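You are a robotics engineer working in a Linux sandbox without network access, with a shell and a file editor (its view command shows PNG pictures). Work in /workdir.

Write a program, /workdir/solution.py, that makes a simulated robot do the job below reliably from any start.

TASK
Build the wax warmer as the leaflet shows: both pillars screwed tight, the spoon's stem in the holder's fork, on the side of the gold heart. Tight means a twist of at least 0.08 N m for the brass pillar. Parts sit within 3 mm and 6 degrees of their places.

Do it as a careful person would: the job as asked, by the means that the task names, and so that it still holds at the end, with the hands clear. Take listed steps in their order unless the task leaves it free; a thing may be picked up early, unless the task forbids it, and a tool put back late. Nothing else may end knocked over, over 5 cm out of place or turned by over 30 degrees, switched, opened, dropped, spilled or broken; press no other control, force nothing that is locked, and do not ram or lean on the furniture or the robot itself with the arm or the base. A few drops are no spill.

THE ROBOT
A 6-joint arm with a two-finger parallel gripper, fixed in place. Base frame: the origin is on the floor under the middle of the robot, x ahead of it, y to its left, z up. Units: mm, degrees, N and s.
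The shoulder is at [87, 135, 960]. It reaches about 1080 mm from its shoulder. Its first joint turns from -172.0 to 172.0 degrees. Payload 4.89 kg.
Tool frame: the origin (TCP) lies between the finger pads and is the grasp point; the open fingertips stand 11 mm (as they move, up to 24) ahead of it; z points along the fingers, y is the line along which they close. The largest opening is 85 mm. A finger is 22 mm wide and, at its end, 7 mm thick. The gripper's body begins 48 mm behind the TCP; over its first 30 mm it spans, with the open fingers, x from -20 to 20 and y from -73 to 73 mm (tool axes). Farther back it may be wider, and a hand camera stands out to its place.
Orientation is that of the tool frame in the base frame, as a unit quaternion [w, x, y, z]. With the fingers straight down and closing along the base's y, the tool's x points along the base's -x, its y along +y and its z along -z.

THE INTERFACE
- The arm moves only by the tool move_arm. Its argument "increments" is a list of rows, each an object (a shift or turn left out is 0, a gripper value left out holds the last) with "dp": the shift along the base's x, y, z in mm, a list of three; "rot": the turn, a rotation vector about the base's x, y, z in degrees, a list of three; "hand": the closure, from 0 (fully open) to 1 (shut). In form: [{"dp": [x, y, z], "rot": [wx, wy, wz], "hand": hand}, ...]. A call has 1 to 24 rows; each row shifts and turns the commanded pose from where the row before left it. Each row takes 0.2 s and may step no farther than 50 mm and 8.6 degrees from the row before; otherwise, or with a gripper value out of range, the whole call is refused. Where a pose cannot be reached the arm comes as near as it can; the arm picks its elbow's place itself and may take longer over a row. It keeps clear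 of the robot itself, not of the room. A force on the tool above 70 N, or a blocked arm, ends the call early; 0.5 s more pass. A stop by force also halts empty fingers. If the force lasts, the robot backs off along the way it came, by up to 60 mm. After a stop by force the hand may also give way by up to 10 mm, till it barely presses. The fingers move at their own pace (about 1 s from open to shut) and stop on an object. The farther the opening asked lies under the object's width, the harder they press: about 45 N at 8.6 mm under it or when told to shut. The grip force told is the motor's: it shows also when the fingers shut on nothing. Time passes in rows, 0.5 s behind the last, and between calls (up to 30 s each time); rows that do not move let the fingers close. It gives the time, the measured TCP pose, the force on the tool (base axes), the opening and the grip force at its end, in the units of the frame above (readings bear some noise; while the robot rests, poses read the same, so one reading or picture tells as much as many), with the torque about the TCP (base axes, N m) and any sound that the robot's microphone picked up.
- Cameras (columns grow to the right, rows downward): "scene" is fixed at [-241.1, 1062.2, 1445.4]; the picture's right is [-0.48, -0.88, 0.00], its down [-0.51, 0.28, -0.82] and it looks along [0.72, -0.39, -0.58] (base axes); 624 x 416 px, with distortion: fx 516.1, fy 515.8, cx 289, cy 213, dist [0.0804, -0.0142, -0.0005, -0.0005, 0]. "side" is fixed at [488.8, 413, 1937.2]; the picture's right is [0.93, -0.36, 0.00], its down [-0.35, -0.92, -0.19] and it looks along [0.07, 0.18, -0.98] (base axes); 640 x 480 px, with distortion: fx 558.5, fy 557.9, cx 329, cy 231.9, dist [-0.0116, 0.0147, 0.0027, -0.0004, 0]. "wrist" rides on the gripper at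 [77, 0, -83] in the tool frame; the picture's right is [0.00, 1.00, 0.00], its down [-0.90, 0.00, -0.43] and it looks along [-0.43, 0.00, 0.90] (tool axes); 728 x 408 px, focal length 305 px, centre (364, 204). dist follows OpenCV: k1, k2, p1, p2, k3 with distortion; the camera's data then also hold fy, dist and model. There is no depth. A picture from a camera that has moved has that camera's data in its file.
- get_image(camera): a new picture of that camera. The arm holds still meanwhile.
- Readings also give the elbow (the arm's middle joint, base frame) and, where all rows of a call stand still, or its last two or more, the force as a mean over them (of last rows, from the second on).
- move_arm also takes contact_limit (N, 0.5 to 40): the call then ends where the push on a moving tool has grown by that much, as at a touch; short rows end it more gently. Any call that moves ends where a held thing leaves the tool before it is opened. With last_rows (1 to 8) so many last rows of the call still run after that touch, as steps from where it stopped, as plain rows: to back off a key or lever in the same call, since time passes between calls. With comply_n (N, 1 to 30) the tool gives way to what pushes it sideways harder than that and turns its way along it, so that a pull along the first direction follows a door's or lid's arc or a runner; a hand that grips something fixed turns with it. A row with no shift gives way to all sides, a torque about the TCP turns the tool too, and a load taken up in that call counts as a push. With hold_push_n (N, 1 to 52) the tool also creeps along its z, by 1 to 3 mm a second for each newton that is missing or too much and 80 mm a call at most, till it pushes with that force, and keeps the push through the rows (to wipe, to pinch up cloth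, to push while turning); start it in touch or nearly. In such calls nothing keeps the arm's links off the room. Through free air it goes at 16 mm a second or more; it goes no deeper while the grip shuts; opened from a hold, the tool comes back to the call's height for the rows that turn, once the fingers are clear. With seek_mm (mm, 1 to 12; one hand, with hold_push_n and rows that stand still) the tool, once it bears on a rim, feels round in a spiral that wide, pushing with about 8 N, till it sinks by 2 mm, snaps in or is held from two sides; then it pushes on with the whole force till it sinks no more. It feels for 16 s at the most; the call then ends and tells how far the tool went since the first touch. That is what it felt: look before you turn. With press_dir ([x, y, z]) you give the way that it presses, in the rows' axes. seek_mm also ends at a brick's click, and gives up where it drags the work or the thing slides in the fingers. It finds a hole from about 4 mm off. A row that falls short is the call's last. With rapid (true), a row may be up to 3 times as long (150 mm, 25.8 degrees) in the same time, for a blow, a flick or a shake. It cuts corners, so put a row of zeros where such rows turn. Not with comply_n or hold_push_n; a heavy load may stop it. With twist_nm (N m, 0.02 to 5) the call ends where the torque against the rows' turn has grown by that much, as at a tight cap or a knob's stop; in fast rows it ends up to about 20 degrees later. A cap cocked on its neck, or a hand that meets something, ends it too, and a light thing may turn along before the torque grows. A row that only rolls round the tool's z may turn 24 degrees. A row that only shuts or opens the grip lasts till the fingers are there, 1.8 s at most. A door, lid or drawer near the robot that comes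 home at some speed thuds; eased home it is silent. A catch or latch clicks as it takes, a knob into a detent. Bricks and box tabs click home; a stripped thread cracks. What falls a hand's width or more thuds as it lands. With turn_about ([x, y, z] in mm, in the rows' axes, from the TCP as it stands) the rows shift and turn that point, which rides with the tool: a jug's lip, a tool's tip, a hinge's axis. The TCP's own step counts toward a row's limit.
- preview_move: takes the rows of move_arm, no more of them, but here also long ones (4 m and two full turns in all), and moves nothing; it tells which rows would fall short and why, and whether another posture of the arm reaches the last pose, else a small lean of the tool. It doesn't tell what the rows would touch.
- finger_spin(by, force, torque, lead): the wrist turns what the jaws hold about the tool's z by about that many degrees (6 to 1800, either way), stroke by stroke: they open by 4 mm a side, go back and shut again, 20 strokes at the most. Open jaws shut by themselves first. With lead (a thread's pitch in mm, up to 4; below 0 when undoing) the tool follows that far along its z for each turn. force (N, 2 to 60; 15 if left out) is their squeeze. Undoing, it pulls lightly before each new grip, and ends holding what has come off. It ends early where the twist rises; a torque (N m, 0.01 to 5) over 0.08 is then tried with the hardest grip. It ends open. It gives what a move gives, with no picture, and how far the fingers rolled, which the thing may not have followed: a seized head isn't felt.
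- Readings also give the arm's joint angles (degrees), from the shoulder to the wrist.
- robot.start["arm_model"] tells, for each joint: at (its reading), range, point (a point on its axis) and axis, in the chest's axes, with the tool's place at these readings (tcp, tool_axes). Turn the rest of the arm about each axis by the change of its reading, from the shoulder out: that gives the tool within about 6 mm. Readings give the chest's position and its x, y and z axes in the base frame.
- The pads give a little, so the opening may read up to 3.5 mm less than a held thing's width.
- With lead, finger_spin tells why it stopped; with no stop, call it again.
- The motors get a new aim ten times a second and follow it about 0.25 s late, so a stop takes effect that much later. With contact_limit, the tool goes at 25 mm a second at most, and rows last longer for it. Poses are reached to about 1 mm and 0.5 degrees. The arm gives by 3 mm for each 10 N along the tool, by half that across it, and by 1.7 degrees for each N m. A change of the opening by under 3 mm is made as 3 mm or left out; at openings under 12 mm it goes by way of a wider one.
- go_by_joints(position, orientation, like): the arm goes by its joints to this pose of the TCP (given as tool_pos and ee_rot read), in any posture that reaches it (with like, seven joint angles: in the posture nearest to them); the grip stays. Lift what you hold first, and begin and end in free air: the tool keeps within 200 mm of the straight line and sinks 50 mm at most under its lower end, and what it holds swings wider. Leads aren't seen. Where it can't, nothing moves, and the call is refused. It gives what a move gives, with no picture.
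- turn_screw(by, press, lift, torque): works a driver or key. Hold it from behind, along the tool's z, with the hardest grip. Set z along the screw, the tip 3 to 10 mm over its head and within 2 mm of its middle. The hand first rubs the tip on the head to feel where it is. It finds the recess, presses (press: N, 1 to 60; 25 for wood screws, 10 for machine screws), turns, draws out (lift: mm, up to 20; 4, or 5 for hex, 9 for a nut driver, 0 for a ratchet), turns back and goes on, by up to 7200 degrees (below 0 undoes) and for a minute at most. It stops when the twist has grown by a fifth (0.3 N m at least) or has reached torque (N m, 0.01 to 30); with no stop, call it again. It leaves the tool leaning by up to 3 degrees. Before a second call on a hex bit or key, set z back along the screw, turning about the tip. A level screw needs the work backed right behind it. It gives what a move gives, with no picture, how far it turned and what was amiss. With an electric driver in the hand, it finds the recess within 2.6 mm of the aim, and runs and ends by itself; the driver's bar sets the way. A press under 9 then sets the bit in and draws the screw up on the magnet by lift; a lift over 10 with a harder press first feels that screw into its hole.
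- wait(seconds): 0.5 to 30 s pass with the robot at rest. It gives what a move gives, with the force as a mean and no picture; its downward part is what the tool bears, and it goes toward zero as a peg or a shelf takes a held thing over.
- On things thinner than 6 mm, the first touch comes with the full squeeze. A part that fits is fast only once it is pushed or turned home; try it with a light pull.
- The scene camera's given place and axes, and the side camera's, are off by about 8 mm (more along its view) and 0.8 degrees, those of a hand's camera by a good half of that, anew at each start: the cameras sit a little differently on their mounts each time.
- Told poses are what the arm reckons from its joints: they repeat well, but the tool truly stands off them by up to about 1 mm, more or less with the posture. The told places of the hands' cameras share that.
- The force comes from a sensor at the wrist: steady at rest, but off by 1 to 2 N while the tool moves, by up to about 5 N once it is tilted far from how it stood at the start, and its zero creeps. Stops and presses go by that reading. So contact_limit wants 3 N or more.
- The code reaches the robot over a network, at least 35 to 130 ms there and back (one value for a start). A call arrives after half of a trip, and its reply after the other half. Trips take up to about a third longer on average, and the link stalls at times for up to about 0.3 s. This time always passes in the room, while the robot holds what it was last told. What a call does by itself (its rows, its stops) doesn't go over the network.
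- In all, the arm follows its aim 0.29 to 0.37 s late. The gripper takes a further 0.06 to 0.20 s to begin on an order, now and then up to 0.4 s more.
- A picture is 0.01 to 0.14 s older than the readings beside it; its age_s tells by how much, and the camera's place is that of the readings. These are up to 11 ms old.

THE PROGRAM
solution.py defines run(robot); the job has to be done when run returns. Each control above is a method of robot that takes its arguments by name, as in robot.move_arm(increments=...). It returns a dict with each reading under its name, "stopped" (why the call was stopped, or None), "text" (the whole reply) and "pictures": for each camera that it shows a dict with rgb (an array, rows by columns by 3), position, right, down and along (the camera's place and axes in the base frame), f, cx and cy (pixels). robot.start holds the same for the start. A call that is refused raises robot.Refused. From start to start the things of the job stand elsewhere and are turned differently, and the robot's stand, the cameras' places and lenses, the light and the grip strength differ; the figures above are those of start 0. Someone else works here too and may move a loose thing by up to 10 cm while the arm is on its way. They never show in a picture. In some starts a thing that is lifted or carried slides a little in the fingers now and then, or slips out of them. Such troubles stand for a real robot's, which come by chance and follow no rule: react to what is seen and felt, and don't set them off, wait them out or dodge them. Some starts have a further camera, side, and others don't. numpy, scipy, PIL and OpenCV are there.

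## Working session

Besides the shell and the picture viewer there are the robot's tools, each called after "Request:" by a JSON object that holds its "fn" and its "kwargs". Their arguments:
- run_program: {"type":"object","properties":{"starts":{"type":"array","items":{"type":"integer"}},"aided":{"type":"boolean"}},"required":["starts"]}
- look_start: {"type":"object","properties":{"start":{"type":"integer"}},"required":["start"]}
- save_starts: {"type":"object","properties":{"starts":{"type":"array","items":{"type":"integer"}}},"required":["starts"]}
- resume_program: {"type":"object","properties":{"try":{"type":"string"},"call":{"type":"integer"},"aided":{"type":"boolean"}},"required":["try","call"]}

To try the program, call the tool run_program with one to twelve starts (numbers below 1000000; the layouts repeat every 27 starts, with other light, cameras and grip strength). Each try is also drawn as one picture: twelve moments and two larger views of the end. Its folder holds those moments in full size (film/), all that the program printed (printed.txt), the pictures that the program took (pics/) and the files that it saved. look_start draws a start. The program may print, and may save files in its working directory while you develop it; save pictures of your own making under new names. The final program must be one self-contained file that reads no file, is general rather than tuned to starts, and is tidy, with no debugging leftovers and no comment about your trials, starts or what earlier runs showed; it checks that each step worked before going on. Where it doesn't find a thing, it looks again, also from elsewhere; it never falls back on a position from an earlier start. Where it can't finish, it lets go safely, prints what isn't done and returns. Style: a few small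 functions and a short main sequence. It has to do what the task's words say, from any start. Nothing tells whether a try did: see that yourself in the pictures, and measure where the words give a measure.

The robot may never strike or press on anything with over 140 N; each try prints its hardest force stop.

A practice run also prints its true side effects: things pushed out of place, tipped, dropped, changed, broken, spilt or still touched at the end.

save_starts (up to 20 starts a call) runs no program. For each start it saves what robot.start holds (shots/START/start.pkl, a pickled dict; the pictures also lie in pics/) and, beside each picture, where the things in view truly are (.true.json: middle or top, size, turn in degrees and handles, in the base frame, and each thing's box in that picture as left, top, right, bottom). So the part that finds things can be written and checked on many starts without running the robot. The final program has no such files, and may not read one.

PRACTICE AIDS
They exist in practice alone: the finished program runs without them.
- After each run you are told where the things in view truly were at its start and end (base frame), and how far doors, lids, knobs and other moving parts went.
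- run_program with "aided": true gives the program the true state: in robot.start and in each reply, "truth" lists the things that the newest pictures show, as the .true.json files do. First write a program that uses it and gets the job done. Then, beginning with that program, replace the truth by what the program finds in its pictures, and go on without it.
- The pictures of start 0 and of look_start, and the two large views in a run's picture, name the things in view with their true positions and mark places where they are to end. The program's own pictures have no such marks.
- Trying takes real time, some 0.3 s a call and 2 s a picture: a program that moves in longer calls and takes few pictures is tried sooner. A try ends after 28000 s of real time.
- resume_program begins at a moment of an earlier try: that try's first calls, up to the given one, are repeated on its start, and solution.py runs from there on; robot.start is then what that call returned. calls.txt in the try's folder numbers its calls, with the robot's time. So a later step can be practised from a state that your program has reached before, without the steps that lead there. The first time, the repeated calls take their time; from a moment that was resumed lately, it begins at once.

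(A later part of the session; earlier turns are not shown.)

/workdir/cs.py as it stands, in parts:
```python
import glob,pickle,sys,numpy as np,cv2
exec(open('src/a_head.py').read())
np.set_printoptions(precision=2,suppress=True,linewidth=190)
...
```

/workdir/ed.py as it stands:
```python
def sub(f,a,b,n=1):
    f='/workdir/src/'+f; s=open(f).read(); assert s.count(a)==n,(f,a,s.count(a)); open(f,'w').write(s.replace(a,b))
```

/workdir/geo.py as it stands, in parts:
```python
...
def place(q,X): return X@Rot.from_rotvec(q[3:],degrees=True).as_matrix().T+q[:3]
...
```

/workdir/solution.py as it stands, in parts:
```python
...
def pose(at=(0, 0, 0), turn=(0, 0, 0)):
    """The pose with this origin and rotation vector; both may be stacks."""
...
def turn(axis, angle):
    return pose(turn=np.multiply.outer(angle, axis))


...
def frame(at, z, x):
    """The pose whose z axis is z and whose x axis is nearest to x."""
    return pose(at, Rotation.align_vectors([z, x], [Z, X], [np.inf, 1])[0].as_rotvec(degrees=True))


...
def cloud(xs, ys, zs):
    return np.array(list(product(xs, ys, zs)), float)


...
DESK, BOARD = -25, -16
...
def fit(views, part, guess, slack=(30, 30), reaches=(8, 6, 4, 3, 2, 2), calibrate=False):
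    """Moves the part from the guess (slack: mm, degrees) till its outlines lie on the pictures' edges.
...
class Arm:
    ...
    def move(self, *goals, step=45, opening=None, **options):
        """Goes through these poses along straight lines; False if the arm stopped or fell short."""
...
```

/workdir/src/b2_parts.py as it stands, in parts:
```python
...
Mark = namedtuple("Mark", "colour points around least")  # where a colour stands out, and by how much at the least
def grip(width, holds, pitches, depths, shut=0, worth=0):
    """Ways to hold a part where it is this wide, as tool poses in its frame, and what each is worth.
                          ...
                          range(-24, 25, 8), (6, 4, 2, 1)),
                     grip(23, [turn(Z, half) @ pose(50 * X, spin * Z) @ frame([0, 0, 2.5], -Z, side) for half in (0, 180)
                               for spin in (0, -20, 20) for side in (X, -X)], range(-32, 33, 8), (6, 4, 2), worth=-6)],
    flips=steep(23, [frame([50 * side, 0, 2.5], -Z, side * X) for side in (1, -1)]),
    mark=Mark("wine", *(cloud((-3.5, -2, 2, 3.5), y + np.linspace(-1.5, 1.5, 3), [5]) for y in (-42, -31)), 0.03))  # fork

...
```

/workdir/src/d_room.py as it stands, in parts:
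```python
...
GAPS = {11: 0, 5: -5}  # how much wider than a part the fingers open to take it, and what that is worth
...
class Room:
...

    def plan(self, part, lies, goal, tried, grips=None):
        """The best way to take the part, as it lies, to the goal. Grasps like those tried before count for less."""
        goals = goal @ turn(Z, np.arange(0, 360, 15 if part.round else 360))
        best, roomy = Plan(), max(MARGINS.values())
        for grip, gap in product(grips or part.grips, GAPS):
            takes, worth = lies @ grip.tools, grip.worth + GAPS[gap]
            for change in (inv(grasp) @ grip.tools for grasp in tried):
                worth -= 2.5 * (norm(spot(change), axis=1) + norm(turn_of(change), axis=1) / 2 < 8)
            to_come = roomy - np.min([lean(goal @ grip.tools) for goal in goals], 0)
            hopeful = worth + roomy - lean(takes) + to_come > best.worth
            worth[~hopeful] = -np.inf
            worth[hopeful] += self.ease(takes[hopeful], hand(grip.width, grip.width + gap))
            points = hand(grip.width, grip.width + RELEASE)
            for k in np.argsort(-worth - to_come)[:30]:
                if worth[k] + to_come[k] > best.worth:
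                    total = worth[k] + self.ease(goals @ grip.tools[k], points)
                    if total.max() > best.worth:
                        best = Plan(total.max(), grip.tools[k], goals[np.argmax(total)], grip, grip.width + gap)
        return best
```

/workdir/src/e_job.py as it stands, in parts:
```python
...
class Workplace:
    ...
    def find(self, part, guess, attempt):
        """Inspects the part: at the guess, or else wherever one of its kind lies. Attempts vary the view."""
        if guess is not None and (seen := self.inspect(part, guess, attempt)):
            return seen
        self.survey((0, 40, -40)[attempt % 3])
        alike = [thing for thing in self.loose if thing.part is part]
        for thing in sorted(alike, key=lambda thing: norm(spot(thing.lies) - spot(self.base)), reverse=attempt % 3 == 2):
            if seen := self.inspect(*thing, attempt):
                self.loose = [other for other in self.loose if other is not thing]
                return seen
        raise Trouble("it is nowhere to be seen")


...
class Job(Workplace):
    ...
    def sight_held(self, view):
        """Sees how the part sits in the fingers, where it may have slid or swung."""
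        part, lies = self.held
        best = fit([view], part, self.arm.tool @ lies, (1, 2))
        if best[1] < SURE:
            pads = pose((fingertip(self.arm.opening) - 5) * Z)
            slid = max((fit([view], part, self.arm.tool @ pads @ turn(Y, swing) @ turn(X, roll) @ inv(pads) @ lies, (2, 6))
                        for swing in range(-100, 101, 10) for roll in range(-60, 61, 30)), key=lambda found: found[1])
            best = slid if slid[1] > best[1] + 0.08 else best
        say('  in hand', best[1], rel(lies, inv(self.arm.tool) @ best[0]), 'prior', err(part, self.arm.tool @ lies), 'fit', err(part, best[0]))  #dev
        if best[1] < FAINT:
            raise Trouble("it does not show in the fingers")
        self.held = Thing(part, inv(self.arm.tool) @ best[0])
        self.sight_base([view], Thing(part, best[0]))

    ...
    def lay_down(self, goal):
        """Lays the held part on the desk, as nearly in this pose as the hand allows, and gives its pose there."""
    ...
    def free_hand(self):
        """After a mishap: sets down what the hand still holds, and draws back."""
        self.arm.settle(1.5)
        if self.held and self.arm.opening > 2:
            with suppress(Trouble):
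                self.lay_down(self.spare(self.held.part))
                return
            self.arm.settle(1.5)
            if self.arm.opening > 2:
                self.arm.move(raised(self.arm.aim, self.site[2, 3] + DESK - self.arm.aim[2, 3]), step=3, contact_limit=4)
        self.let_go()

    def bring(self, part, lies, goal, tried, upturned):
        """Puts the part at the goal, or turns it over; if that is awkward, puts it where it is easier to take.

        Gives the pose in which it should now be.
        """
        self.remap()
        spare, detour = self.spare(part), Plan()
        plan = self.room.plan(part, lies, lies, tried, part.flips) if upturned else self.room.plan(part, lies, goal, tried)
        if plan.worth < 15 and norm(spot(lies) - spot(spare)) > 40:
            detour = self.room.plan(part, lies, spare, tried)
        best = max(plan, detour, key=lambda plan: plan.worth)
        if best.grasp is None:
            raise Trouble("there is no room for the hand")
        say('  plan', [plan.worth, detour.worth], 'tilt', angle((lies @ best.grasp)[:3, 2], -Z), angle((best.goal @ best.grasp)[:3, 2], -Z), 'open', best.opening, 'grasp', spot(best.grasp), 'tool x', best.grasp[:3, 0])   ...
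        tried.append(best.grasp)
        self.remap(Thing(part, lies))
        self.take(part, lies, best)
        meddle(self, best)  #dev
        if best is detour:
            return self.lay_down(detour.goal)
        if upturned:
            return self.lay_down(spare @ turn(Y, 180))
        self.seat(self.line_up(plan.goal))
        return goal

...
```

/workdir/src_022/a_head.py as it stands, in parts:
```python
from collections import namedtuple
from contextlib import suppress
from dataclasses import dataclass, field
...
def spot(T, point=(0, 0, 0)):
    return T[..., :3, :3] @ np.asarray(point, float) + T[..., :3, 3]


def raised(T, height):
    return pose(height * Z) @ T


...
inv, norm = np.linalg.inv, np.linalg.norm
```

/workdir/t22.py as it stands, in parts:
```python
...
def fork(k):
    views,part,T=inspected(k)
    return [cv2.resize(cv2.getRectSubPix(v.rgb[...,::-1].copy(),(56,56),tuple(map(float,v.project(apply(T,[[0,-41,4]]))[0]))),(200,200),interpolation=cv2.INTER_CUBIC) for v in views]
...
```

```bash
cd /workdir; cp -r src src_026; cat > /tmp/e1.py <<'EOF'
from ed import sub
sub('b2_parts.py','''    mark=Mark("wine", *(cloud((-3.5, -2, 2, 3.5), y + np.linspace(-1.5, 1.5, 3), [5]) for y in (-42, -31)), 0.03))  # fork''',
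'''    mark=Mark("wine", *(cloud((-3.5, -2, 2, 3.5), (y - 1.5, y, y + 1.5), [5]) for y in (-42, -31)), 0.035))  # fork''')
sub('b2_parts.py','''                     grip(23, [turn(Z, half) @ pose(50 * X, spin * Z) @ frame([0, 0, 2.5], -Z, side) for half in (0, 180)
                               for spin in (0, -20, 20) for side in (X, -X)], range(-32, 33, 8), (6, 4, 2), worth=-6)],''',
'''                     grip(23, [turn(Z, half) @ pose(50 * X, spin * Z) @ frame([0, 0, 2.5], -Z, side)
                               for half in (0, 180) for spin in (0, -20, 20) for side in (X, -X)],
                          range(-32, 33, 8), (6, 4, 2), worth=-6)],''')
sub('e_job.py','''        Gives the pose in which it should now be.''','''        Gives the pose in which it should now be, if that can be told.''')
sub('e_job.py','''            return self.lay_down(spare @ turn(Y, 180))''','''            self.lay_down(spare @ turn(Y, 180))
            return None''')
EOF
python3 /tmp/e1.py; ./build.sh final; awk 'length>120{print FILENAME": "FNR": "length}' solution.py; grep -n ' $' solution.py | head; python3 -m pyflakes solution.py 2>&1 | head; python3 -m pycodestyle --max-line-length=120 solution.py 2>&1 | head -20
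```

```text
936 solution.py
solution.py: 755: 121
solution.py: 793: 123
solution.py: 855: 121
solution.py: 865: 123
python3.13: No module named pyflakes
python3.13: No module named pycodestyle
```

```bash
cd /workdir; cat > /tmp/e2.py <<'EOF'
from ed import sub
sub('e_job.py','''        for thing in sorted(alike, key=lambda thing: norm(spot(thing.lies) - spot(self.base)), reverse=attempt % 3 == 2):''',
'''        alike.sort(key=lambda thing: norm(spot(thing.lies) - spot(self.base)), reverse=attempt % 3 == 2)
        for thing in alike:''')
sub('e_job.py','''            slid = max((fit([view], part, self.arm.tool @ pads @ turn(Y, swing) @ turn(X, roll) @ inv(pads) @ lies, (2, 6))
                        for swing in range(-100, 101, 10) for roll in range(-60, 61, 30)), key=lambda found: found[1])''',
'''            guesses = [self.arm.tool @ pads @ turn(Y, swing) @ turn(X, roll) @ inv(pads) @ lies
                       for swing in range(-100, 101, 10) for roll in range(-60, 61, 30)]
            slid = max((fit([view], part, guess, (2, 6)) for guess in guesses), key=lambda found: found[1])''')
sub('e_job.py','''                self.arm.move(raised(self.arm.aim, self.site[2, 3] + DESK - self.arm.aim[2, 3]), step=3, contact_limit=4)''',
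'''                height = self.arm.aim[2, 3] - self.site[2, 3] - DESK
                self.arm.move(raised(self.arm.aim, -height), step=3, contact_limit=4)''')
sub('e_job.py','''        plan = self.room.plan(part, lies, lies, tried, part.flips) if upturned else self.room.plan(part, lies, goal, tried)''',
'''        plan = self.room.plan(part, lies, lies if upturned else goal, tried, part.flips if upturned else part.grips)''')
sub('d_room.py','''    def plan(self, part, lies, goal, tried, grips=None):''','''    def plan(self, part, lies, goal, tried, grips):''')
sub('d_room.py','''product(grips or part.grips, GAPS)''','''product(grips, GAPS)''')
sub('e_job.py','''            detour = self.room.plan(part, lies, spare, tried)''','''            detour = self.room.plan(part, lies, spare, tried, part.grips)''')
sub('a_head.py','''from collections import namedtuple
''','''"""Builds the wax warmer: the tea light, two pillars screwed tight, the holder, and the spoon in its fork.

The parts are found by fitting their outlines to pictures from the wrist camera. Each one is looked at, moved or
tightened, and looked at again, until the pictures show it in its place.
"""

from collections import namedtuple
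''')
EOF
python3 /tmp/e2.py; ./build.sh final; awk 'length>120{print FILENAME": "FNR": "length}' solution.py; grep -n 'room.plan(' t2*.py | head; ./build.sh
```

```text
945 solution.py
t24.py:13:        g=raised(j.base@pose(place),THREAD*(part is PILLAR)); p=j.room.plan(part,lies,g,[])
t25.py:13:        lies=tidied(PILLAR,best); p=j.room.plan(PILLAR,lies,j.spare(PILLAR),[])
1023 solution.py
```

Request:
{"fn": "run_program", "kwargs": {"starts": [27,28,29,30,31,32,33,34,35,36,37,38], "aided": true}}

```text
start 27: the program ran to its end; ended at 794 s after 454 calls; force stops 0; side effects: none; picture: runs/027_start27/film.png
truly, at the start (base frame, mm): tea light middle [402.0, 832.0, 763.0], turned 124.0 degrees; brass spoon holder middle [762.0, 514.0, 773.0], turned -45.0 degrees; copper melting spoon middle [849.0, 373.0, 763.0], turned 28.0 degrees; brass pillar middle [539.0, 742.0, 769.0], turned 19.0 degrees; brass pillar middle [525.0, 819.0, 769.0], turned -19.0 degrees
truly, at the end (base frame, mm): tea light middle [633.0, 619.0, 778.0], turned -102.0 degrees; brass spoon holder middle [631.0, 618.0, 836.0], turned -44.0 degrees; copper melting spoon middle [602.0, 588.0, 833.0], turned -45.0 degrees; brass pillar middle [668.0, 584.0, 808.0], turned -157.0 degrees; brass pillar middle [597.0, 654.0, 808.0], turned 158.0 degrees; iron warmer base middle [633.0, 619.0, 772.0], turned -45.0 degrees; wax warmer board middle [633.0, 619.0, 762.0], turned -45.0 degrees; glitter jar middle [899.0, 624.0, 806.0], turned -45.0 degrees; ink dauber middle [877.0, 709.0, 809.0], turned -45.0 degrees; memo block middle [805.0, 835.0, 780.0], turned -45.0 degrees; memo block middle [751.0, 890.0, 785.0], turned -45.0 degrees; note tray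 middle [778.0, 863.0, 777.0], turned -45.0 degrees; paint bottle middle [939.0, 771.0, 828.0], turned -45.0 degrees; paint bottle middle [984.0, 601.0, 828.0], turned -45.0 degrees; tool carousel turntable middle [962.0, 686.0, 800.0], turned to -0.0 degrees (shut 0.0, open 360.0)
truly, parts that move: tool carousel turntable turns from 0 (shut) to 360 (open) degrees: -0 at the start, -0 to -0 on the way, -0 at the end; desk top left drawer slides from 0 (shut) to 330 (open) mm: 0 at the start, 0 to 0 on the way, 0 at the end; desk bottom left drawer slides from 0 (shut) to 330 (open) mm: 0 at the start, 0 to 0 on the way, 0 at the end; desk top right drawer slides from 0 (shut) to 330 (open) mm: 0 at the start, 0 to 0 on the way, 0 at the end
The wax warmer is built.
calls 454 pics 87

start 28: the program ran to its end; ended at 728 s after 423 calls; force stops 0; side effects: none; picture: runs/027_start28/film.png
truly, at the start (base frame, mm): tea light middle [659.0, 471.0, 767.0], turned 174.0 degrees; brass spoon holder middle [832.0, 444.0, 773.0], turned -45.0 degrees; copper melting spoon middle [940.0, 315.0, 763.0], turned 56.0 degrees; brass pillar middle [616.0, 614.0, 769.0], turned 110.0 degrees; brass pillar middle [573.0, 552.0, 768.0], turned -146.0 degrees
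truly, at the end (base frame, mm): tea light middle [703.0, 549.0, 778.0], turned 77.0 degrees; brass spoon holder middle [702.0, 547.0, 836.0], turned -45.0 degrees; copper melting spoon middle [672.0, 518.0, 833.0], turned -47.0 degrees; brass pillar middle [739.0, 513.0, 808.0], turned 103.0 degrees; brass pillar middle [668.0, 584.0, 808.0], turned 168.0 degrees; iron warmer base middle [703.0, 549.0, 772.0], turned -45.0 degrees; wax warmer board middle [703.0, 548.0, 762.0], turned -45.0 degrees; glitter jar middle [970.0, 553.0, 806.0], turned -45.0 degrees; ink dauber middle [947.0, 638.0, 809.0], turned -45.0 degrees; desk middle drawer middle [652.0, 493.0, 641.0], slid to 0.0 (shut 0.0, open 330.0); memo block middle [876.0, 765.0, 780.0], turned -45.0 degrees; memo block middle [821.0, 819.0, 785.0], turned -45.0 degrees; note tray middle [848.0, 792.0, 777.0], turned -45.0 degrees; paint bottle middle [1009.0, 701.0, 828.0], turned -45.0 degrees; paint bottle middle [1055.0, 531.0, 828.0], turned -45.0 degrees; tool carousel turntable middle [1032.0, 616.0, 800.0], turned to -0.0 degrees (shut 0.0, open 360.0)
truly, parts that move: desk middle drawer slides from 0 (shut) to 330 (open) mm: 0 at the start, 0 to 0 on the way, 0 at the end; tool carousel turntable turns from 0 (shut) to 360 (open) degrees: -0 at the start, -0 to -0 on the way, -0 at the end; desk top right drawer slides from 0 (shut) to 330 (open) mm: 0 at the start, 0 to 0 on the way, 0 at the end
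The wax warmer is built.
calls 423 pics 83

start 29: the program ran to its end; ended at 1031 s after 792 calls; force stops 0; side effects: none; picture: runs/027_start29/film.png
truly, at the start (base frame, mm): tea light middle [554.0, 757.0, 767.0], turned 128.0 degrees; brass spoon holder middle [691.0, 515.0, 773.0], turned -45.0 degrees; copper melting spoon middle [759.0, 437.0, 773.0], turned -45.0 degrees; brass pillar middle [356.0, 725.0, 769.0], turned 158.0 degrees; brass pillar middle [474.0, 690.0, 769.0], turned -147.0 degrees
truly, at the end (base frame, mm): tea light middle [427.0, 502.0, 769.0], turned -115.0 degrees; brass spoon holder middle [691.0, 515.0, 773.0], turned -45.0 degrees; copper melting spoon middle [759.0, 437.0, 773.0], turned -45.0 degrees; brass pillar middle [354.0, 721.0, 769.0], turned -123.0 degrees; brass pillar middle [476.0, 686.0, 769.0], turned -67.0 degrees; iron warmer base middle [562.0, 619.0, 772.0], turned -45.0 degrees; wax warmer board middle [562.0, 619.0, 762.0], turned -45.0 degrees
truly, parts that move: tool carousel turntable turns from 0 (shut) to 360 (open) degrees: -0 at the start, -0 to -0 on the way, -0 at the end
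The tea light: it has slid too far in the fingers.
The tea light: stopped in row 5: the held thing left the tool; the commanded pose is now the measured one.
The tea light: there is no room for the hand.
The tea light: it is nowhere to be seen.
The tea light: it is nowhere to be seen.
The tea light: there is no room for the hand.
The tea light: it is nowhere to be seen.
The tea light: it is nowhere to be seen.
The tea light: there is no room for the hand.
The tea light: it is nowhere to be seen.
The tea light: there is no room for the hand.
The tea light: there is no room for the hand.
The tea light: it is nowhere to be seen.
The tea light: there is no room for the hand.
The tea light: there is no room for the hand.
Not done: tea light, pillar, pillar, holder, spoon (the tea light will not go into its place).
calls 792 pics 177

start 30: the program ran to its end; ended at 809 s after 463 calls; force stops 0; side effects: none; picture: runs/027_start30/film.png
truly, at the start (base frame, mm): tea light middle [425.0, 722.0, 767.0], turned -135.0 degrees; brass spoon holder middle [656.0, 479.0, 773.0], turned -45.0 degrees; copper melting spoon middle [791.0, 369.0, 757.0], turned 117.0 degrees; brass pillar middle [350.0, 663.0, 769.0], turned -30.0 degrees; brass pillar middle [407.0, 669.0, 769.0], turned 77.0 degrees; iron warmer base middle [527.0, 583.0, 772.0], turned -45.0 degrees; wax warmer board middle [527.0, 583.0, 762.0], turned -45.0 degrees; glitter jar middle [793.0, 588.0, 806.0], turned -45.0 degrees
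truly, at the end (base frame, mm): tea light middle [528.0, 583.0, 778.0], turned 119.0 degrees; brass spoon holder middle [526.0, 581.0, 836.0], turned -45.0 degrees; copper melting spoon middle [497.0, 552.0, 833.0], turned -46.0 degrees; brass pillar middle [492.0, 618.0, 808.0], turned -153.0 degrees; brass pillar middle [563.0, 548.0, 808.0], turned -55.0 degrees; iron warmer base middle [527.0, 583.0, 772.0], turned -45.0 degrees; wax warmer board middle [527.0, 583.0, 762.0], turned -45.0 degrees; glitter jar middle [793.0, 588.0, 806.0], turned -45.0 degrees; ink dauber middle [771.0, 673.0, 809.0], turned -45.0 degrees; desk middle drawer middle [475.0, 528.0, 641.0], slid to 0.0 (shut 0.0, open 330.0); memo block middle [699.0, 800.0, 780.0], turned -45.0 degrees; memo block middle [645.0, 854.0, 785.0], turned -45.0 degrees; note tray middle [672.0, 827.0, 777.0], turned -45.0 degrees; paint bottle middle [833.0, 736.0, 828.0], turned -45.0 degrees; paint bottle middle [878.0, 566.0, 828.0], turned -45.0 degrees; tool carousel turntable middle [856.0, 651.0, 800.0], turned to -0.0 degrees (shut 0.0, open 360.0)
truly, parts that move: tool carousel turntable turns from 0 (shut) to 360 (open) degrees: -0 at the start, -0 to -0 on the way, -0 at the end; task lamp head turns from 0 (shut) to 100 (open) degrees: 33 at the start, 33 to 33 on the way, 33 at the end; desk middle drawer slides from 0 (shut) to 330 (open) mm: 0 at the start, 0 to 0 on the way, 0 at the end; desk top left drawer slides from 0 (shut) to 330 (open) mm: 0 at the start, 0 to 0 on the way, 0 at the end
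The wax warmer is built.
calls 463 pics 88

start 31: the program ran to its end; ended at 1229 s after 804 calls; force stops 0; side effects: none; picture: runs/027_start31/film.png
truly, at the start (base frame, mm): tea light middle [345.0, 694.0, 767.0], turned 131.0 degrees; brass spoon holder middle [691.0, 444.0, 773.0], turned -45.0 degrees; copper melting spoon middle [759.0, 366.0, 773.0], turned -45.0 degrees; brass pillar middle [570.0, 687.0, 766.0], turned 17.0 degrees; brass pillar middle [325.0, 608.0, 760.0], turned -136.0 degrees; iron warmer base middle [562.0, 548.0, 772.0], turned -45.0 degrees; wax warmer board middle [562.0, 548.0, 762.0], turned -45.0 degrees
truly, at the end (base frame, mm): tea light middle [563.0, 548.0, 778.0], turned 43.0 degrees; brass spoon holder middle [561.0, 547.0, 836.0], turned -45.0 degrees; copper melting spoon middle [532.0, 517.0, 833.0], turned -45.0 degrees; brass pillar middle [597.0, 513.0, 808.0], turned -77.0 degrees; brass pillar middle [527.0, 583.0, 808.0], turned 87.0 degrees; iron warmer base middle [562.0, 548.0, 772.0], turned -45.0 degrees; wax warmer board middle [562.0, 548.0, 762.0], turned -45.0 degrees; glitter jar middle [829.0, 553.0, 806.0], turned -45.0 degrees; ink dauber middle [806.0, 638.0, 809.0], turned -45.0 degrees; memo block middle [734.0, 765.0, 780.0], turned -45.0 degrees; memo block middle [680.0, 819.0, 785.0], turned -45.0 degrees; note tray middle [707.0, 792.0, 777.0], turned -45.0 degrees; paint bottle middle [868.0, 701.0, 828.0], turned -45.0 degrees; paint bottle middle [914.0, 531.0, 828.0], turned -45.0 degrees; tool carousel turntable middle [891.0, 616.0, 800.0], turned to -0.0 degrees (shut 0.0, open 360.0)
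truly, parts that move: tool carousel turntable turns from 0 (shut) to 360 (open) degrees: -0 at the start, -0 to -0 on the way, -0 at the end; desk top left drawer slides from 0 (shut) to 330 (open) mm: 0 at the start, 0 to 0 on the way, 0 at the end; desk bottom left drawer slides from 0 (shut) to 330 (open) mm: 0 at the start, 0 to 0 on the way, 0 at the end
The spoon: it is nowhere to be seen.
The spoon: there is no room for the hand.
The spoon: there is no room for the hand.
The spoon: there is no room for the hand.
The spoon: there is no room for the hand.
The wax warmer is built.
calls 804 pics 164

start 32: the program ran to its end; ended at 831 s after 477 calls; force stops 0; side effects: none; picture: runs/027_start32/film.png
truly, at the start (base frame, mm): tea light middle [604.0, 652.0, 764.0], turned 16.0 degrees; brass spoon holder middle [742.0, 429.0, 773.0], turned 74.0 degrees; copper melting spoon middle [801.0, 278.0, 762.0], turned 107.0 degrees; brass pillar middle [563.0, 352.0, 760.0], turned 61.0 degrees; brass pillar middle [485.0, 593.0, 769.0], turned 179.0 degrees; iron warmer base middle [598.0, 513.0, 772.0], turned -45.0 degrees; wax warmer board middle [598.0, 513.0, 762.0], turned -45.0 degrees
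truly, at the end (base frame, mm): tea light middle [597.0, 512.0, 778.0], turned -68.0 degrees; brass spoon holder middle [596.0, 511.0, 836.0], turned -45.0 degrees; copper melting spoon middle [566.0, 480.0, 833.0], turned -45.0 degrees; brass pillar middle [562.0, 548.0, 808.0], turned -117.0 degrees; brass pillar middle [633.0, 477.0, 808.0], turned 155.0 degrees; iron warmer base middle [598.0, 512.0, 772.0], turned -45.0 degrees; wax warmer board middle [598.0, 513.0, 762.0], turned -45.0 degrees; glitter jar middle [864.0, 518.0, 806.0], turned -45.0 degrees; ink dauber middle [841.0, 603.0, 809.0], turned -45.0 degrees; memo block middle [770.0, 729.0, 780.0], turned -45.0 degrees; memo block middle [716.0, 783.0, 785.0], turned -45.0 degrees; note tray middle [742.0, 757.0, 777.0], turned -45.0 degrees; paint bottle middle [904.0, 665.0, 828.0], turned -45.0 degrees; paint bottle middle [949.0, 495.0, 828.0], turned -45.0 degrees; tool carousel turntable middle [926.0, 580.0, 800.0], turned to -0.0 degrees (shut 0.0, open 360.0)
truly, parts that move: tool carousel turntable turns from 0 (shut) to 360 (open) degrees: -0 at the start, -0 to -0 on the way, -0 at the end
The tea light: it has moved.
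The wax warmer is built.
calls 477 pics 95

start 33: the program ran to its end; ended at 781 s after 452 calls; force stops 0; side effects: none; picture: runs/027_start33/film.png
truly, at the start (base frame, mm): tea light middle [679.0, 470.0, 767.0], turned 84.0 degrees; brass spoon holder middle [762.0, 514.0, 773.0], turned -45.0 degrees; copper melting spoon middle [855.0, 418.0, 762.0], turned 117.0 degrees; brass pillar middle [517.0, 755.0, 769.0], turned 29.0 degrees; brass pillar middle [551.0, 600.0, 769.0], turned 36.0 degrees
truly, at the end (base frame, mm): tea light middle [633.0, 619.0, 778.0], turned 37.0 degrees; brass spoon holder middle [631.0, 617.0, 836.0], turned -45.0 degrees; copper melting spoon middle [601.0, 587.0, 833.0], turned -45.0 degrees; brass pillar middle [598.0, 654.0, 808.0], turned -150.0 degrees; brass pillar middle [668.0, 583.0, 808.0], turned 110.0 degrees; iron warmer base middle [633.0, 619.0, 772.0], turned -45.0 degrees; wax warmer board middle [633.0, 619.0, 762.0], turned -45.0 degrees; glitter jar middle [899.0, 624.0, 806.0], turned -45.0 degrees; ink dauber middle [877.0, 709.0, 809.0], turned -45.0 degrees; desk middle drawer middle [581.0, 564.0, 641.0], slid to 0.0 (shut 0.0, open 330.0); memo block middle [805.0, 835.0, 780.0], turned -45.0 degrees; memo block middle [751.0, 890.0, 785.0], turned -45.0 degrees; note tray middle [778.0, 863.0, 777.0], turned -45.0 degrees; paint bottle middle [939.0, 771.0, 828.0], turned -45.0 degrees; paint bottle middle [984.0, 601.0, 828.0], turned -45.0 degrees; tool carousel turntable middle [962.0, 686.0, 800.0], turned to -0.0 degrees (shut 0.0, open 360.0)
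truly, parts that move: desk middle drawer slides from 0 (shut) to 330 (open) mm: 0 at the start, 0 to 0 on the way, 0 at the end; tool carousel turntable turns from 0 (shut) to 360 (open) degrees: -0 at the start, -0 to -0 on the way, -0 at the end; desk top left drawer slides from 0 (shut) to 330 (open) mm: 0 at the start, 0 to 0 on the way, 0 at the end; desk top right drawer slides from 0 (shut) to 330 (open) mm: 0 at the start, 0 to 0 on the way, 0 at the end
The wax warmer is built.
calls 452 pics 87

start 34: the program ran to its end; ended at 883 s after 524 calls; force stops 0; side effects: none; picture: runs/027_start34/film.png
truly, at the start (base frame, mm): tea light middle [480.0, 733.0, 767.0], turned -170.0 degrees; brass spoon holder middle [832.0, 444.0, 773.0], turned -45.0 degrees; copper melting spoon middle [893.0, 331.0, 764.0], turned 107.0 degrees; brass pillar middle [576.0, 744.0, 769.0], turned -57.0 degrees; brass pillar middle [496.0, 634.0, 768.0], turned -179.0 degrees
truly, at the end (base frame, mm): tea light middle [704.0, 547.0, 778.0], turned 87.0 degrees; brass spoon holder middle [702.0, 546.0, 836.0], turned -45.0 degrees; copper melting spoon middle [672.0, 515.0, 833.0], turned -45.0 degrees; brass pillar middle [668.0, 583.0, 808.0], turned -157.0 degrees; brass pillar middle [739.0, 512.0, 808.0], turned 153.0 degrees; iron warmer base middle [704.0, 548.0, 772.0], turned -45.0 degrees; wax warmer board middle [704.0, 548.0, 762.0], turned -45.0 degrees; glitter jar middle [970.0, 553.0, 806.0], turned -45.0 degrees; ink dauber middle [947.0, 638.0, 809.0], turned -45.0 degrees; memo block middle [876.0, 765.0, 780.0], turned -45.0 degrees; memo block middle [821.0, 819.0, 785.0], turned -45.0 degrees; note tray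 middle [848.0, 792.0, 777.0], turned -45.0 degrees; paint bottle middle [1009.0, 701.0, 828.0], turned -45.0 degrees; paint bottle middle [1055.0, 531.0, 828.0], turned -45.0 degrees; tool carousel turntable middle [1032.0, 616.0, 800.0], turned to -0.0 degrees (shut 0.0, open 360.0)
truly, parts that move: desk middle drawer slides from 0 (shut) to 330 (open) mm: 0 at the start, 0 to 0 on the way, 0 at the end; tool carousel turntable turns from 0 (shut) to 360 (open) degrees: -0 at the start, -0 to -0 on the way, -0 at the end; desk bottom left drawer slides from 0 (shut) to 330 (open) mm: 0 at the start, 0 to 0 on the way, 0 at the end
The wax warmer is built.
calls 524 pics 96

start 35: the program ran to its end; ended at 740 s after 427 calls; force stops 0; side effects: none; picture: runs/027_start35/film.png
truly, at the start (base frame, mm): tea light middle [425.0, 808.0, 767.0], turned 172.0 degrees; brass spoon holder middle [762.0, 514.0, 773.0], turned -45.0 degrees; copper melting spoon middle [840.0, 387.0, 762.0], turned 70.0 degrees; brass pillar middle [531.0, 666.0, 769.0], turned 75.0 degrees; brass pillar middle [529.0, 776.0, 769.0], turned 69.0 degrees
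truly, at the end (base frame, mm): tea light middle [633.0, 619.0, 778.0], turned 59.0 degrees; brass spoon holder middle [631.0, 617.0, 836.0], turned -45.0 degrees; copper melting spoon middle [602.0, 587.0, 833.0], turned -45.0 degrees; brass pillar middle [668.0, 584.0, 808.0], turned 166.0 degrees; brass pillar middle [598.0, 654.0, 808.0], turned -164.0 degrees; iron warmer base middle [633.0, 619.0, 772.0], turned -45.0 degrees; wax warmer board middle [633.0, 619.0, 762.0], turned -45.0 degrees; glitter jar middle [899.0, 624.0, 806.0], turned -45.0 degrees; ink dauber middle [877.0, 709.0, 809.0], turned -45.0 degrees; desk middle drawer middle [581.0, 564.0, 641.0], slid to 0.0 (shut 0.0, open 330.0); memo block middle [805.0, 835.0, 780.0], turned -45.0 degrees; memo block middle [751.0, 890.0, 785.0], turned -45.0 degrees; note tray middle [778.0, 863.0, 777.0], turned -45.0 degrees; paint bottle middle [939.0, 771.0, 828.0], turned -45.0 degrees; paint bottle middle [984.0, 601.0, 828.0], turned -45.0 degrees; tool carousel turntable middle [962.0, 686.0, 800.0], turned to -0.0 degrees (shut 0.0, open 360.0)
truly, parts that move: desk middle drawer slides from 0 (shut) to 330 (open) mm: 0 at the start, 0 to 0 on the way, 0 at the end; tool carousel turntable turns from 0 (shut) to 360 (open) degrees: -0 at the start, -0 to -0 on the way, -0 at the end; desk top left drawer slides from 0 (shut) to 330 (open) mm: 0 at the start, 0 to 0 on the way, 0 at the end; desk bottom left drawer slides from 0 (shut) to 330 (open) mm: 0 at the start, 0 to 0 on the way, 0 at the end; desk top right drawer slides from 0 (shut) to 330 (open) mm: 0 at the start, 0 to 0 on the way, 0 at the end
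The wax warmer is built.
calls 427 pics 83

start 36: the program ran to its end; ended at 853 s after 481 calls; force stops 0; side effects: none; picture: runs/027_start36/film.png
truly, at the start (base frame, mm): tea light middle [355.0, 773.0, 765.0], turned 92.0 degrees; brass spoon holder middle [632.0, 384.0, 768.0], turned 24.0 degrees; copper melting spoon middle [801.0, 338.0, 757.0], turned 133.0 degrees; brass pillar middle [477.0, 511.0, 768.0], turned -151.0 degrees; brass pillar middle [419.0, 585.0, 769.0], turned -14.0 degrees; iron warmer base middle [562.0, 548.0, 772.0], turned -45.0 degrees; wax warmer board middle [562.0, 548.0, 762.0], turned -45.0 degrees
truly, at the end (base frame, mm): tea light middle [563.0, 549.0, 778.0], turned -63.0 degrees; brass spoon holder middle [561.0, 547.0, 836.0], turned -45.0 degrees; copper melting spoon middle [531.0, 518.0, 833.0], turned -45.0 degrees; brass pillar middle [527.0, 584.0, 808.0], turned -12.0 degrees; brass pillar middle [598.0, 513.0, 808.0], turned -164.0 degrees; iron warmer base middle [562.0, 549.0, 772.0], turned -45.0 degrees; wax warmer board middle [562.0, 548.0, 762.0], turned -45.0 degrees; glitter jar middle [829.0, 553.0, 806.0], turned -45.0 degrees; ink dauber middle [806.0, 638.0, 809.0], turned -45.0 degrees; memo block middle [734.0, 765.0, 780.0], turned -45.0 degrees; memo block middle [680.0, 819.0, 785.0], turned -45.0 degrees; note tray middle [707.0, 792.0, 777.0], turned -45.0 degrees; paint bottle middle [868.0, 701.0, 828.0], turned -45.0 degrees; paint bottle middle [914.0, 531.0, 828.0], turned -45.0 degrees; tool carousel turntable middle [891.0, 616.0, 800.0], turned to -0.0 degrees (shut 0.0, open 360.0)
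truly, parts that move: tool carousel turntable turns from 0 (shut) to 360 (open) degrees: -0 at the start, -0 to -0 on the way, -0 at the end
The pillar: it has moved.
The wax warmer is built.
calls 481 pics 95

start 37: the program ran to its end; ended at 1832 s after 1188 calls; force stops 0; side effects: none; picture: runs/027_start37/film.png
truly, at the start (base frame, mm): tea light middle [355.0, 822.0, 767.0], turned -137.0 degrees; brass spoon holder middle [691.0, 585.0, 773.0], turned -45.0 degrees; copper melting spoon middle [752.0, 455.0, 761.0], turned -81.0 degrees; brass pillar middle [370.0, 677.0, 760.0], turned 62.0 degrees; brass pillar middle [402.0, 953.0, 767.0], turned 88.0 degrees
truly, at the end (base frame, mm): tea light middle [562.0, 690.0, 778.0], turned 96.0 degrees; brass spoon holder middle [600.0, 676.0, 819.0], turned -32.0 degrees; copper melting spoon middle [752.0, 455.0, 761.0], turned -81.0 degrees; brass pillar middle [597.0, 654.0, 808.0], turned 24.0 degrees; brass pillar middle [527.0, 725.0, 808.0], turned -144.0 degrees; iron warmer base middle [562.0, 690.0, 772.0], turned -45.0 degrees; wax warmer board middle [562.0, 689.0, 762.0], turned -45.0 degrees; ink dauber middle [806.0, 779.0, 809.0], turned -45.0 degrees; glitter jar middle [829.0, 694.0, 806.0], turned -45.0 degrees; memo block middle [735.0, 906.0, 780.0], turned -45.0 degrees; memo block middle [680.0, 960.0, 785.0], turned -45.0 degrees; paint bottle middle [868.0, 842.0, 828.0], turned -45.0 degrees; note tray middle [707.0, 933.0, 777.0], turned -45.0 degrees; paint bottle middle [914.0, 672.0, 828.0], turned -45.0 degrees; tool carousel turntable middle [891.0, 757.0, 800.0], turned to -0.0 degrees (shut 0.0, open 360.0); tool carousel middle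 [891.0, 757.0, 757.0], turned -45.0 degrees
truly, parts that move: tool carousel turntable turns from 0 (shut) to 360 (open) degrees: -0 at the start, -0 to -0 on the way, -0 at the end; desk top left drawer slides from 0 (shut) to 330 (open) mm: 0 at the start, 0 to 0 on the way, 0 at the end; desk bottom left drawer slides from 0 (shut) to 330 (open) mm: 0 at the start, 0 to 0 on the way, 0 at the end
The pillar: stopped in row 6: the held thing left the tool; the commanded pose is now the measured one.
The pillar: stopped in row 4: the held thing left the tool; the commanded pose is now the measured one.
The pillar: stopped in row 15: the held thing left the tool; the commanded pose is now the measured one.
The holder: stopped in row 10: the held thing left the tool; the commanded pose is now the measured one.
The holder: it is nowhere to be seen.
The holder: there is no room for the hand.
The holder: there is no room for the hand.
The holder: there is no room for the hand.
The holder: it is nowhere to be seen.
The holder: there is no room for the hand.
The holder: it is nowhere to be seen.
The holder: there is no room for the hand.
The holder: it is nowhere to be seen.
The holder: it is nowhere to be seen.
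The holder: it is nowhere to be seen.
The holder: there is no room for the hand.
The holder: it is nowhere to be seen.
The holder: there is no room for the hand.
Not done: holder, spoon (the holder will not go into its place).
calls 1188 pics 256

start 38: the program ran to its end; ended at 691 s after 421 calls; force stops 0; side effects: none; picture: runs/027_start38/film.png
truly, at the start (base frame, mm): tea light middle [483.0, 569.0, 767.0], turned 15.0 degrees; brass spoon holder middle [650.0, 475.0, 771.0], turned 100.0 degrees; copper melting spoon middle [752.0, 404.0, 767.0], turned -54.0 degrees; brass pillar middle [422.0, 734.0, 769.0], turned 47.0 degrees; brass pillar middle [310.0, 641.0, 760.0], turned -128.0 degrees
truly, at the end (base frame, mm): tea light middle [562.0, 619.0, 778.0], turned -75.0 degrees; brass spoon holder middle [560.0, 617.0, 836.0], turned -46.0 degrees; copper melting spoon middle [531.0, 588.0, 833.0], turned -45.0 degrees; brass pillar middle [597.0, 583.0, 808.0], turned 168.0 degrees; brass pillar middle [527.0, 654.0, 808.0], turned -61.0 degrees; iron warmer base middle [562.0, 619.0, 772.0], turned -45.0 degrees; wax warmer board middle [562.0, 619.0, 762.0], turned -45.0 degrees; glitter jar middle [829.0, 624.0, 806.0], turned -45.0 degrees; ink dauber middle [806.0, 709.0, 809.0], turned -45.0 degrees; memo block middle [735.0, 835.0, 780.0], turned -45.0 degrees; memo block middle [680.0, 890.0, 785.0], turned -45.0 degrees; note tray middle [707.0, 863.0, 777.0], turned -45.0 degrees; paint bottle middle [868.0, 771.0, 828.0], turned -45.0 degrees; paint bottle middle [914.0, 601.0, 828.0], turned -45.0 degrees; tool carousel turntable middle [891.0, 686.0, 800.0], turned to -0.0 degrees (shut 0.0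, open 360.0)
truly, parts that move: tool carousel turntable turns from 0 (shut) to 360 (open) degrees: -0 at the start, -0 to -0 on the way, -0 at the end; desk top left drawer slides from 0 (shut) to 330 (open) mm: 0 at the start, 0 to 0 on the way, 0 at the end; desk top right drawer slides from 0 (shut) to 330 (open) mm: 0 at the start, 0 to 0 on the way, 0 at the end
The wax warmer is built.
calls 421 pics 83
```

```bash
cd /workdir; python3 sm.py 027; python3 sm.py 027 29 | head -30
```

```text
27 rounds 13211 | min insp 0.68 rej [] | last look 0.74 | hand 0.64 | survey 0.70 | base 0.83 | seeks 1 staged 1 minplan 23
28 rounds 12211 | min insp 0.65 rej [] | last look 0.43 | hand 0.57 | survey 0.67 | base 0.81 | seeks 0 staged 0 minplan 21
29 rounds 14 | min insp 0.56 rej [0.37, 0.35, 0.39, 0.27, 0.38, 0.41, 0.36, 0.28, 0.39, 0.4, 0.33, 0.17, 0.36, 0.38, 0.38, 0.27, 0.39, 0.37] | last look 0.60 | hand 0.85 | survey 0.65 | base 0.75 | seeks 0 staged 2 minplan 27
30 rounds 12212 | min insp 0.62 rej [] | last look 0.76 | hand 0.64 | survey 0.65 | base 0.83 | seeks 1 staged 0 minplan 21
31 rounds 12219 | min insp 0.63 rej [0.17, 0.25, 0.2, 0.17, 0.19, 0.17, 0.19] | last look 0.42 | hand 0.68 | survey 0.55 | base 0.59 | seeks 0 staged 2 minplan 8
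32 rounds 22211 | min insp 0.59 rej [0.33] | last look 0.12 | hand 0.61 | survey 0.66 | base 0.80 | seeks 0 staged 0 minplan 20
33 rounds 12212 | min insp 0.63 rej [] | last look 0.52 | hand 0.72 | survey 0.67 | base 0.84 | seeks 1 staged 1 minplan 19
34 rounds 12313 | min insp 0.66 rej [] | last look 0.69 | hand 0.73 | survey 0.65 | base 0.81 | seeks 0 staged 2 minplan 21
35 rounds 12211 | min insp 0.67 rej [] | last look 0.67 | hand 0.62 | survey 0.69 | base 0.73 | seeks 0 staged 0 minplan 22
36 rounds 12311 | min insp 0.69 rej [0.11] | last look 0.00 | hand 0.71 | survey 0.75 | base 0.83 | seeks 0 staged 0 minplan 21
37 rounds 13414 | min insp 0.46 rej [0.16, 0.11, 0.12, 0.27, 0.38, 0.27, 0.26, 0.28, 0.45, 0.27, 0.36, 0.26, 0.28, 0.39, 0.26, 0.45, 0.26, 0.26, 0.28, 0.28, 0.27, 0.24, 0.27, 0.27, 0.3, 0.26, 0.44] | last look 0.67 | hand 0.79 | survey 0.46 | base 0.79 | seeks 1 staged 0 minplan 16
38 rounds 12211 | min insp 0.73 rej [] | last look 0.68 | hand 0.78 | survey 0.80 | base 0.84 | seeks 0 staged 0 minplan 23
[80/p20]   inspect tea light 0.88 e[0.8 0.  2. ] tilt 2/0 d[-103.    91.1  -14.7] r[  0.4   3.6 176.8]
[80/p20]   plan [26.92  -inf] tilt 12.68 15.00 open 49 grasp [-5.03  1.35 30.95] 
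[95/p22]   in hand 0.85 d[-1.1  4.2  3.1] r[24.7 14.2  4.7] prior e[0.4 0.2 2.8] tilt 0/2 fit e[-0.8 -0.5  4.9] tilt 29/2
[95/p22] !! The tea light: it has slid too far in the fingers.
[100/p22]   laid down 0 -18 d[-0.3  0.2  3.6] r[0.1 0.1 0. ]  opening: 37.8 |  CONTACT
[115/p25]   inspect tea light 0.37 e[  2.   -0.5 -27.6] tilt 6/2 d[  2.5   0.8 -16.2] r[   8.    -3.5 -178.8]
[147/p33]   inspect tea light 0.97 e[ 0.5 -0.5  1. ] tilt 1/0 d[  -4.4 -177.6  -24.6] r[  0.3   1.4 179.4]
[147/p33]   plan [29.42  -inf] tilt 0.89 0.00 open 49 grasp [ 0.    0.   29.63] 
[158/p34]    halt  opening: 33.9 |  the held thing left the tool
[158/p34] !! The tea light: the held thing left the tool
[163/p34]   laid down 0 0 d[-0.7  0.5 30.3] r[-0.2  0.   0. ]  opening: 33.9 |  CONTACT
[178/p37]   inspect tea light 0.35 e[  2.5  -0.6 -28.9] tilt 13/2 d[  3.8   0.5 -17.3] r[-17.3   7.8 172.8]
[210/p45]   inspect tea light 0.69 e[1.9 0.7 1. ] tilt 90/90 d[  -5.1 -174.5   -5.6] r[-15.2 -91.7  44.2]
[210/p45] !! The tea light: there is no room for the hand.
[226/p48]   inspect tea light 0.39 e[  1.5  -1.  -26.5] tilt 10/2 d[  1.6  -1.  -15. ] r[  -4.   -13.9 -164.9]
[258/p56]   inspect tea light 0.27 e[ 89.5 -16.2  63.5] tilt 68/0 d[-29.3 135.6  51.9] r[-67.9   7.2   8.3]
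[258/p56] !! The tea light: it is nowhere to be seen.
[274/p59]   inspect tea light 0.38 e[  1.7  -0.8 -26.8] tilt 7/2 d[  2.1  -0.4 -15.3] r[ -3.6  10.4 174.2]
[306/p67]   inspect tea light 0.56 e[1.9 1.5 1.2] tilt 90/90 d[ -20.7 -179.5   -5.4] r[76.9 77.5 99.7]
[306/p67] !! The tea light: it is nowhere to be seen.
[322/p70]   inspect tea light 0.41 e[  1.8  -0.3 -27.5] tilt 13/2 d[  2.4  -0.5 -16. ] r[   9.2  -17.2 -174.6]
[354/p78]   inspect tea light 0.70 e[1.4 1.1 0.1] tilt 92/90 d[  -5.7 -174.5   -6.2] r[ 64.3 -68.9 -36. ]
[354/p78] !! The tea light: there is no room for the hand.
[370/p81]   inspect tea light 0.36 e[  1.5  -0.8 -26.4] tilt 7/2 d[  1.7  -0.5 -14.9] r[ -1.3  10.  166.4]
[402/p89]   inspect tea light 0.28 e[52.4  0.1 75.5] tilt 55/0 d[-66.8 121.8  62.3] r[-54.9  -0.8  -1.3]
[402/p89] !! The tea light: it is nowhere to be seen.
[418/p92]   inspect tea light 0.39 e[  1.8  -0.4 -27.7] tilt 10/2 d[  2.4  -0.3 -16.2] r[-8.9 -4.9  2.6]
[450/p100]   inspect tea light 0.58 e[1.8 0.8 1.2] tilt 90/90 d[ -20.3 -179.9   -5.5] r[114.3  49.5 124.4]
[450/p100] !! The tea light: it is nowhere to be seen.
[466/p103]   inspect tea light 0.40 e[  1.4  -0.8 -26.4] tilt 13/2 d[  2.1  -1.3 -14.9] r[   3.6  -18.5 -167.5]
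```

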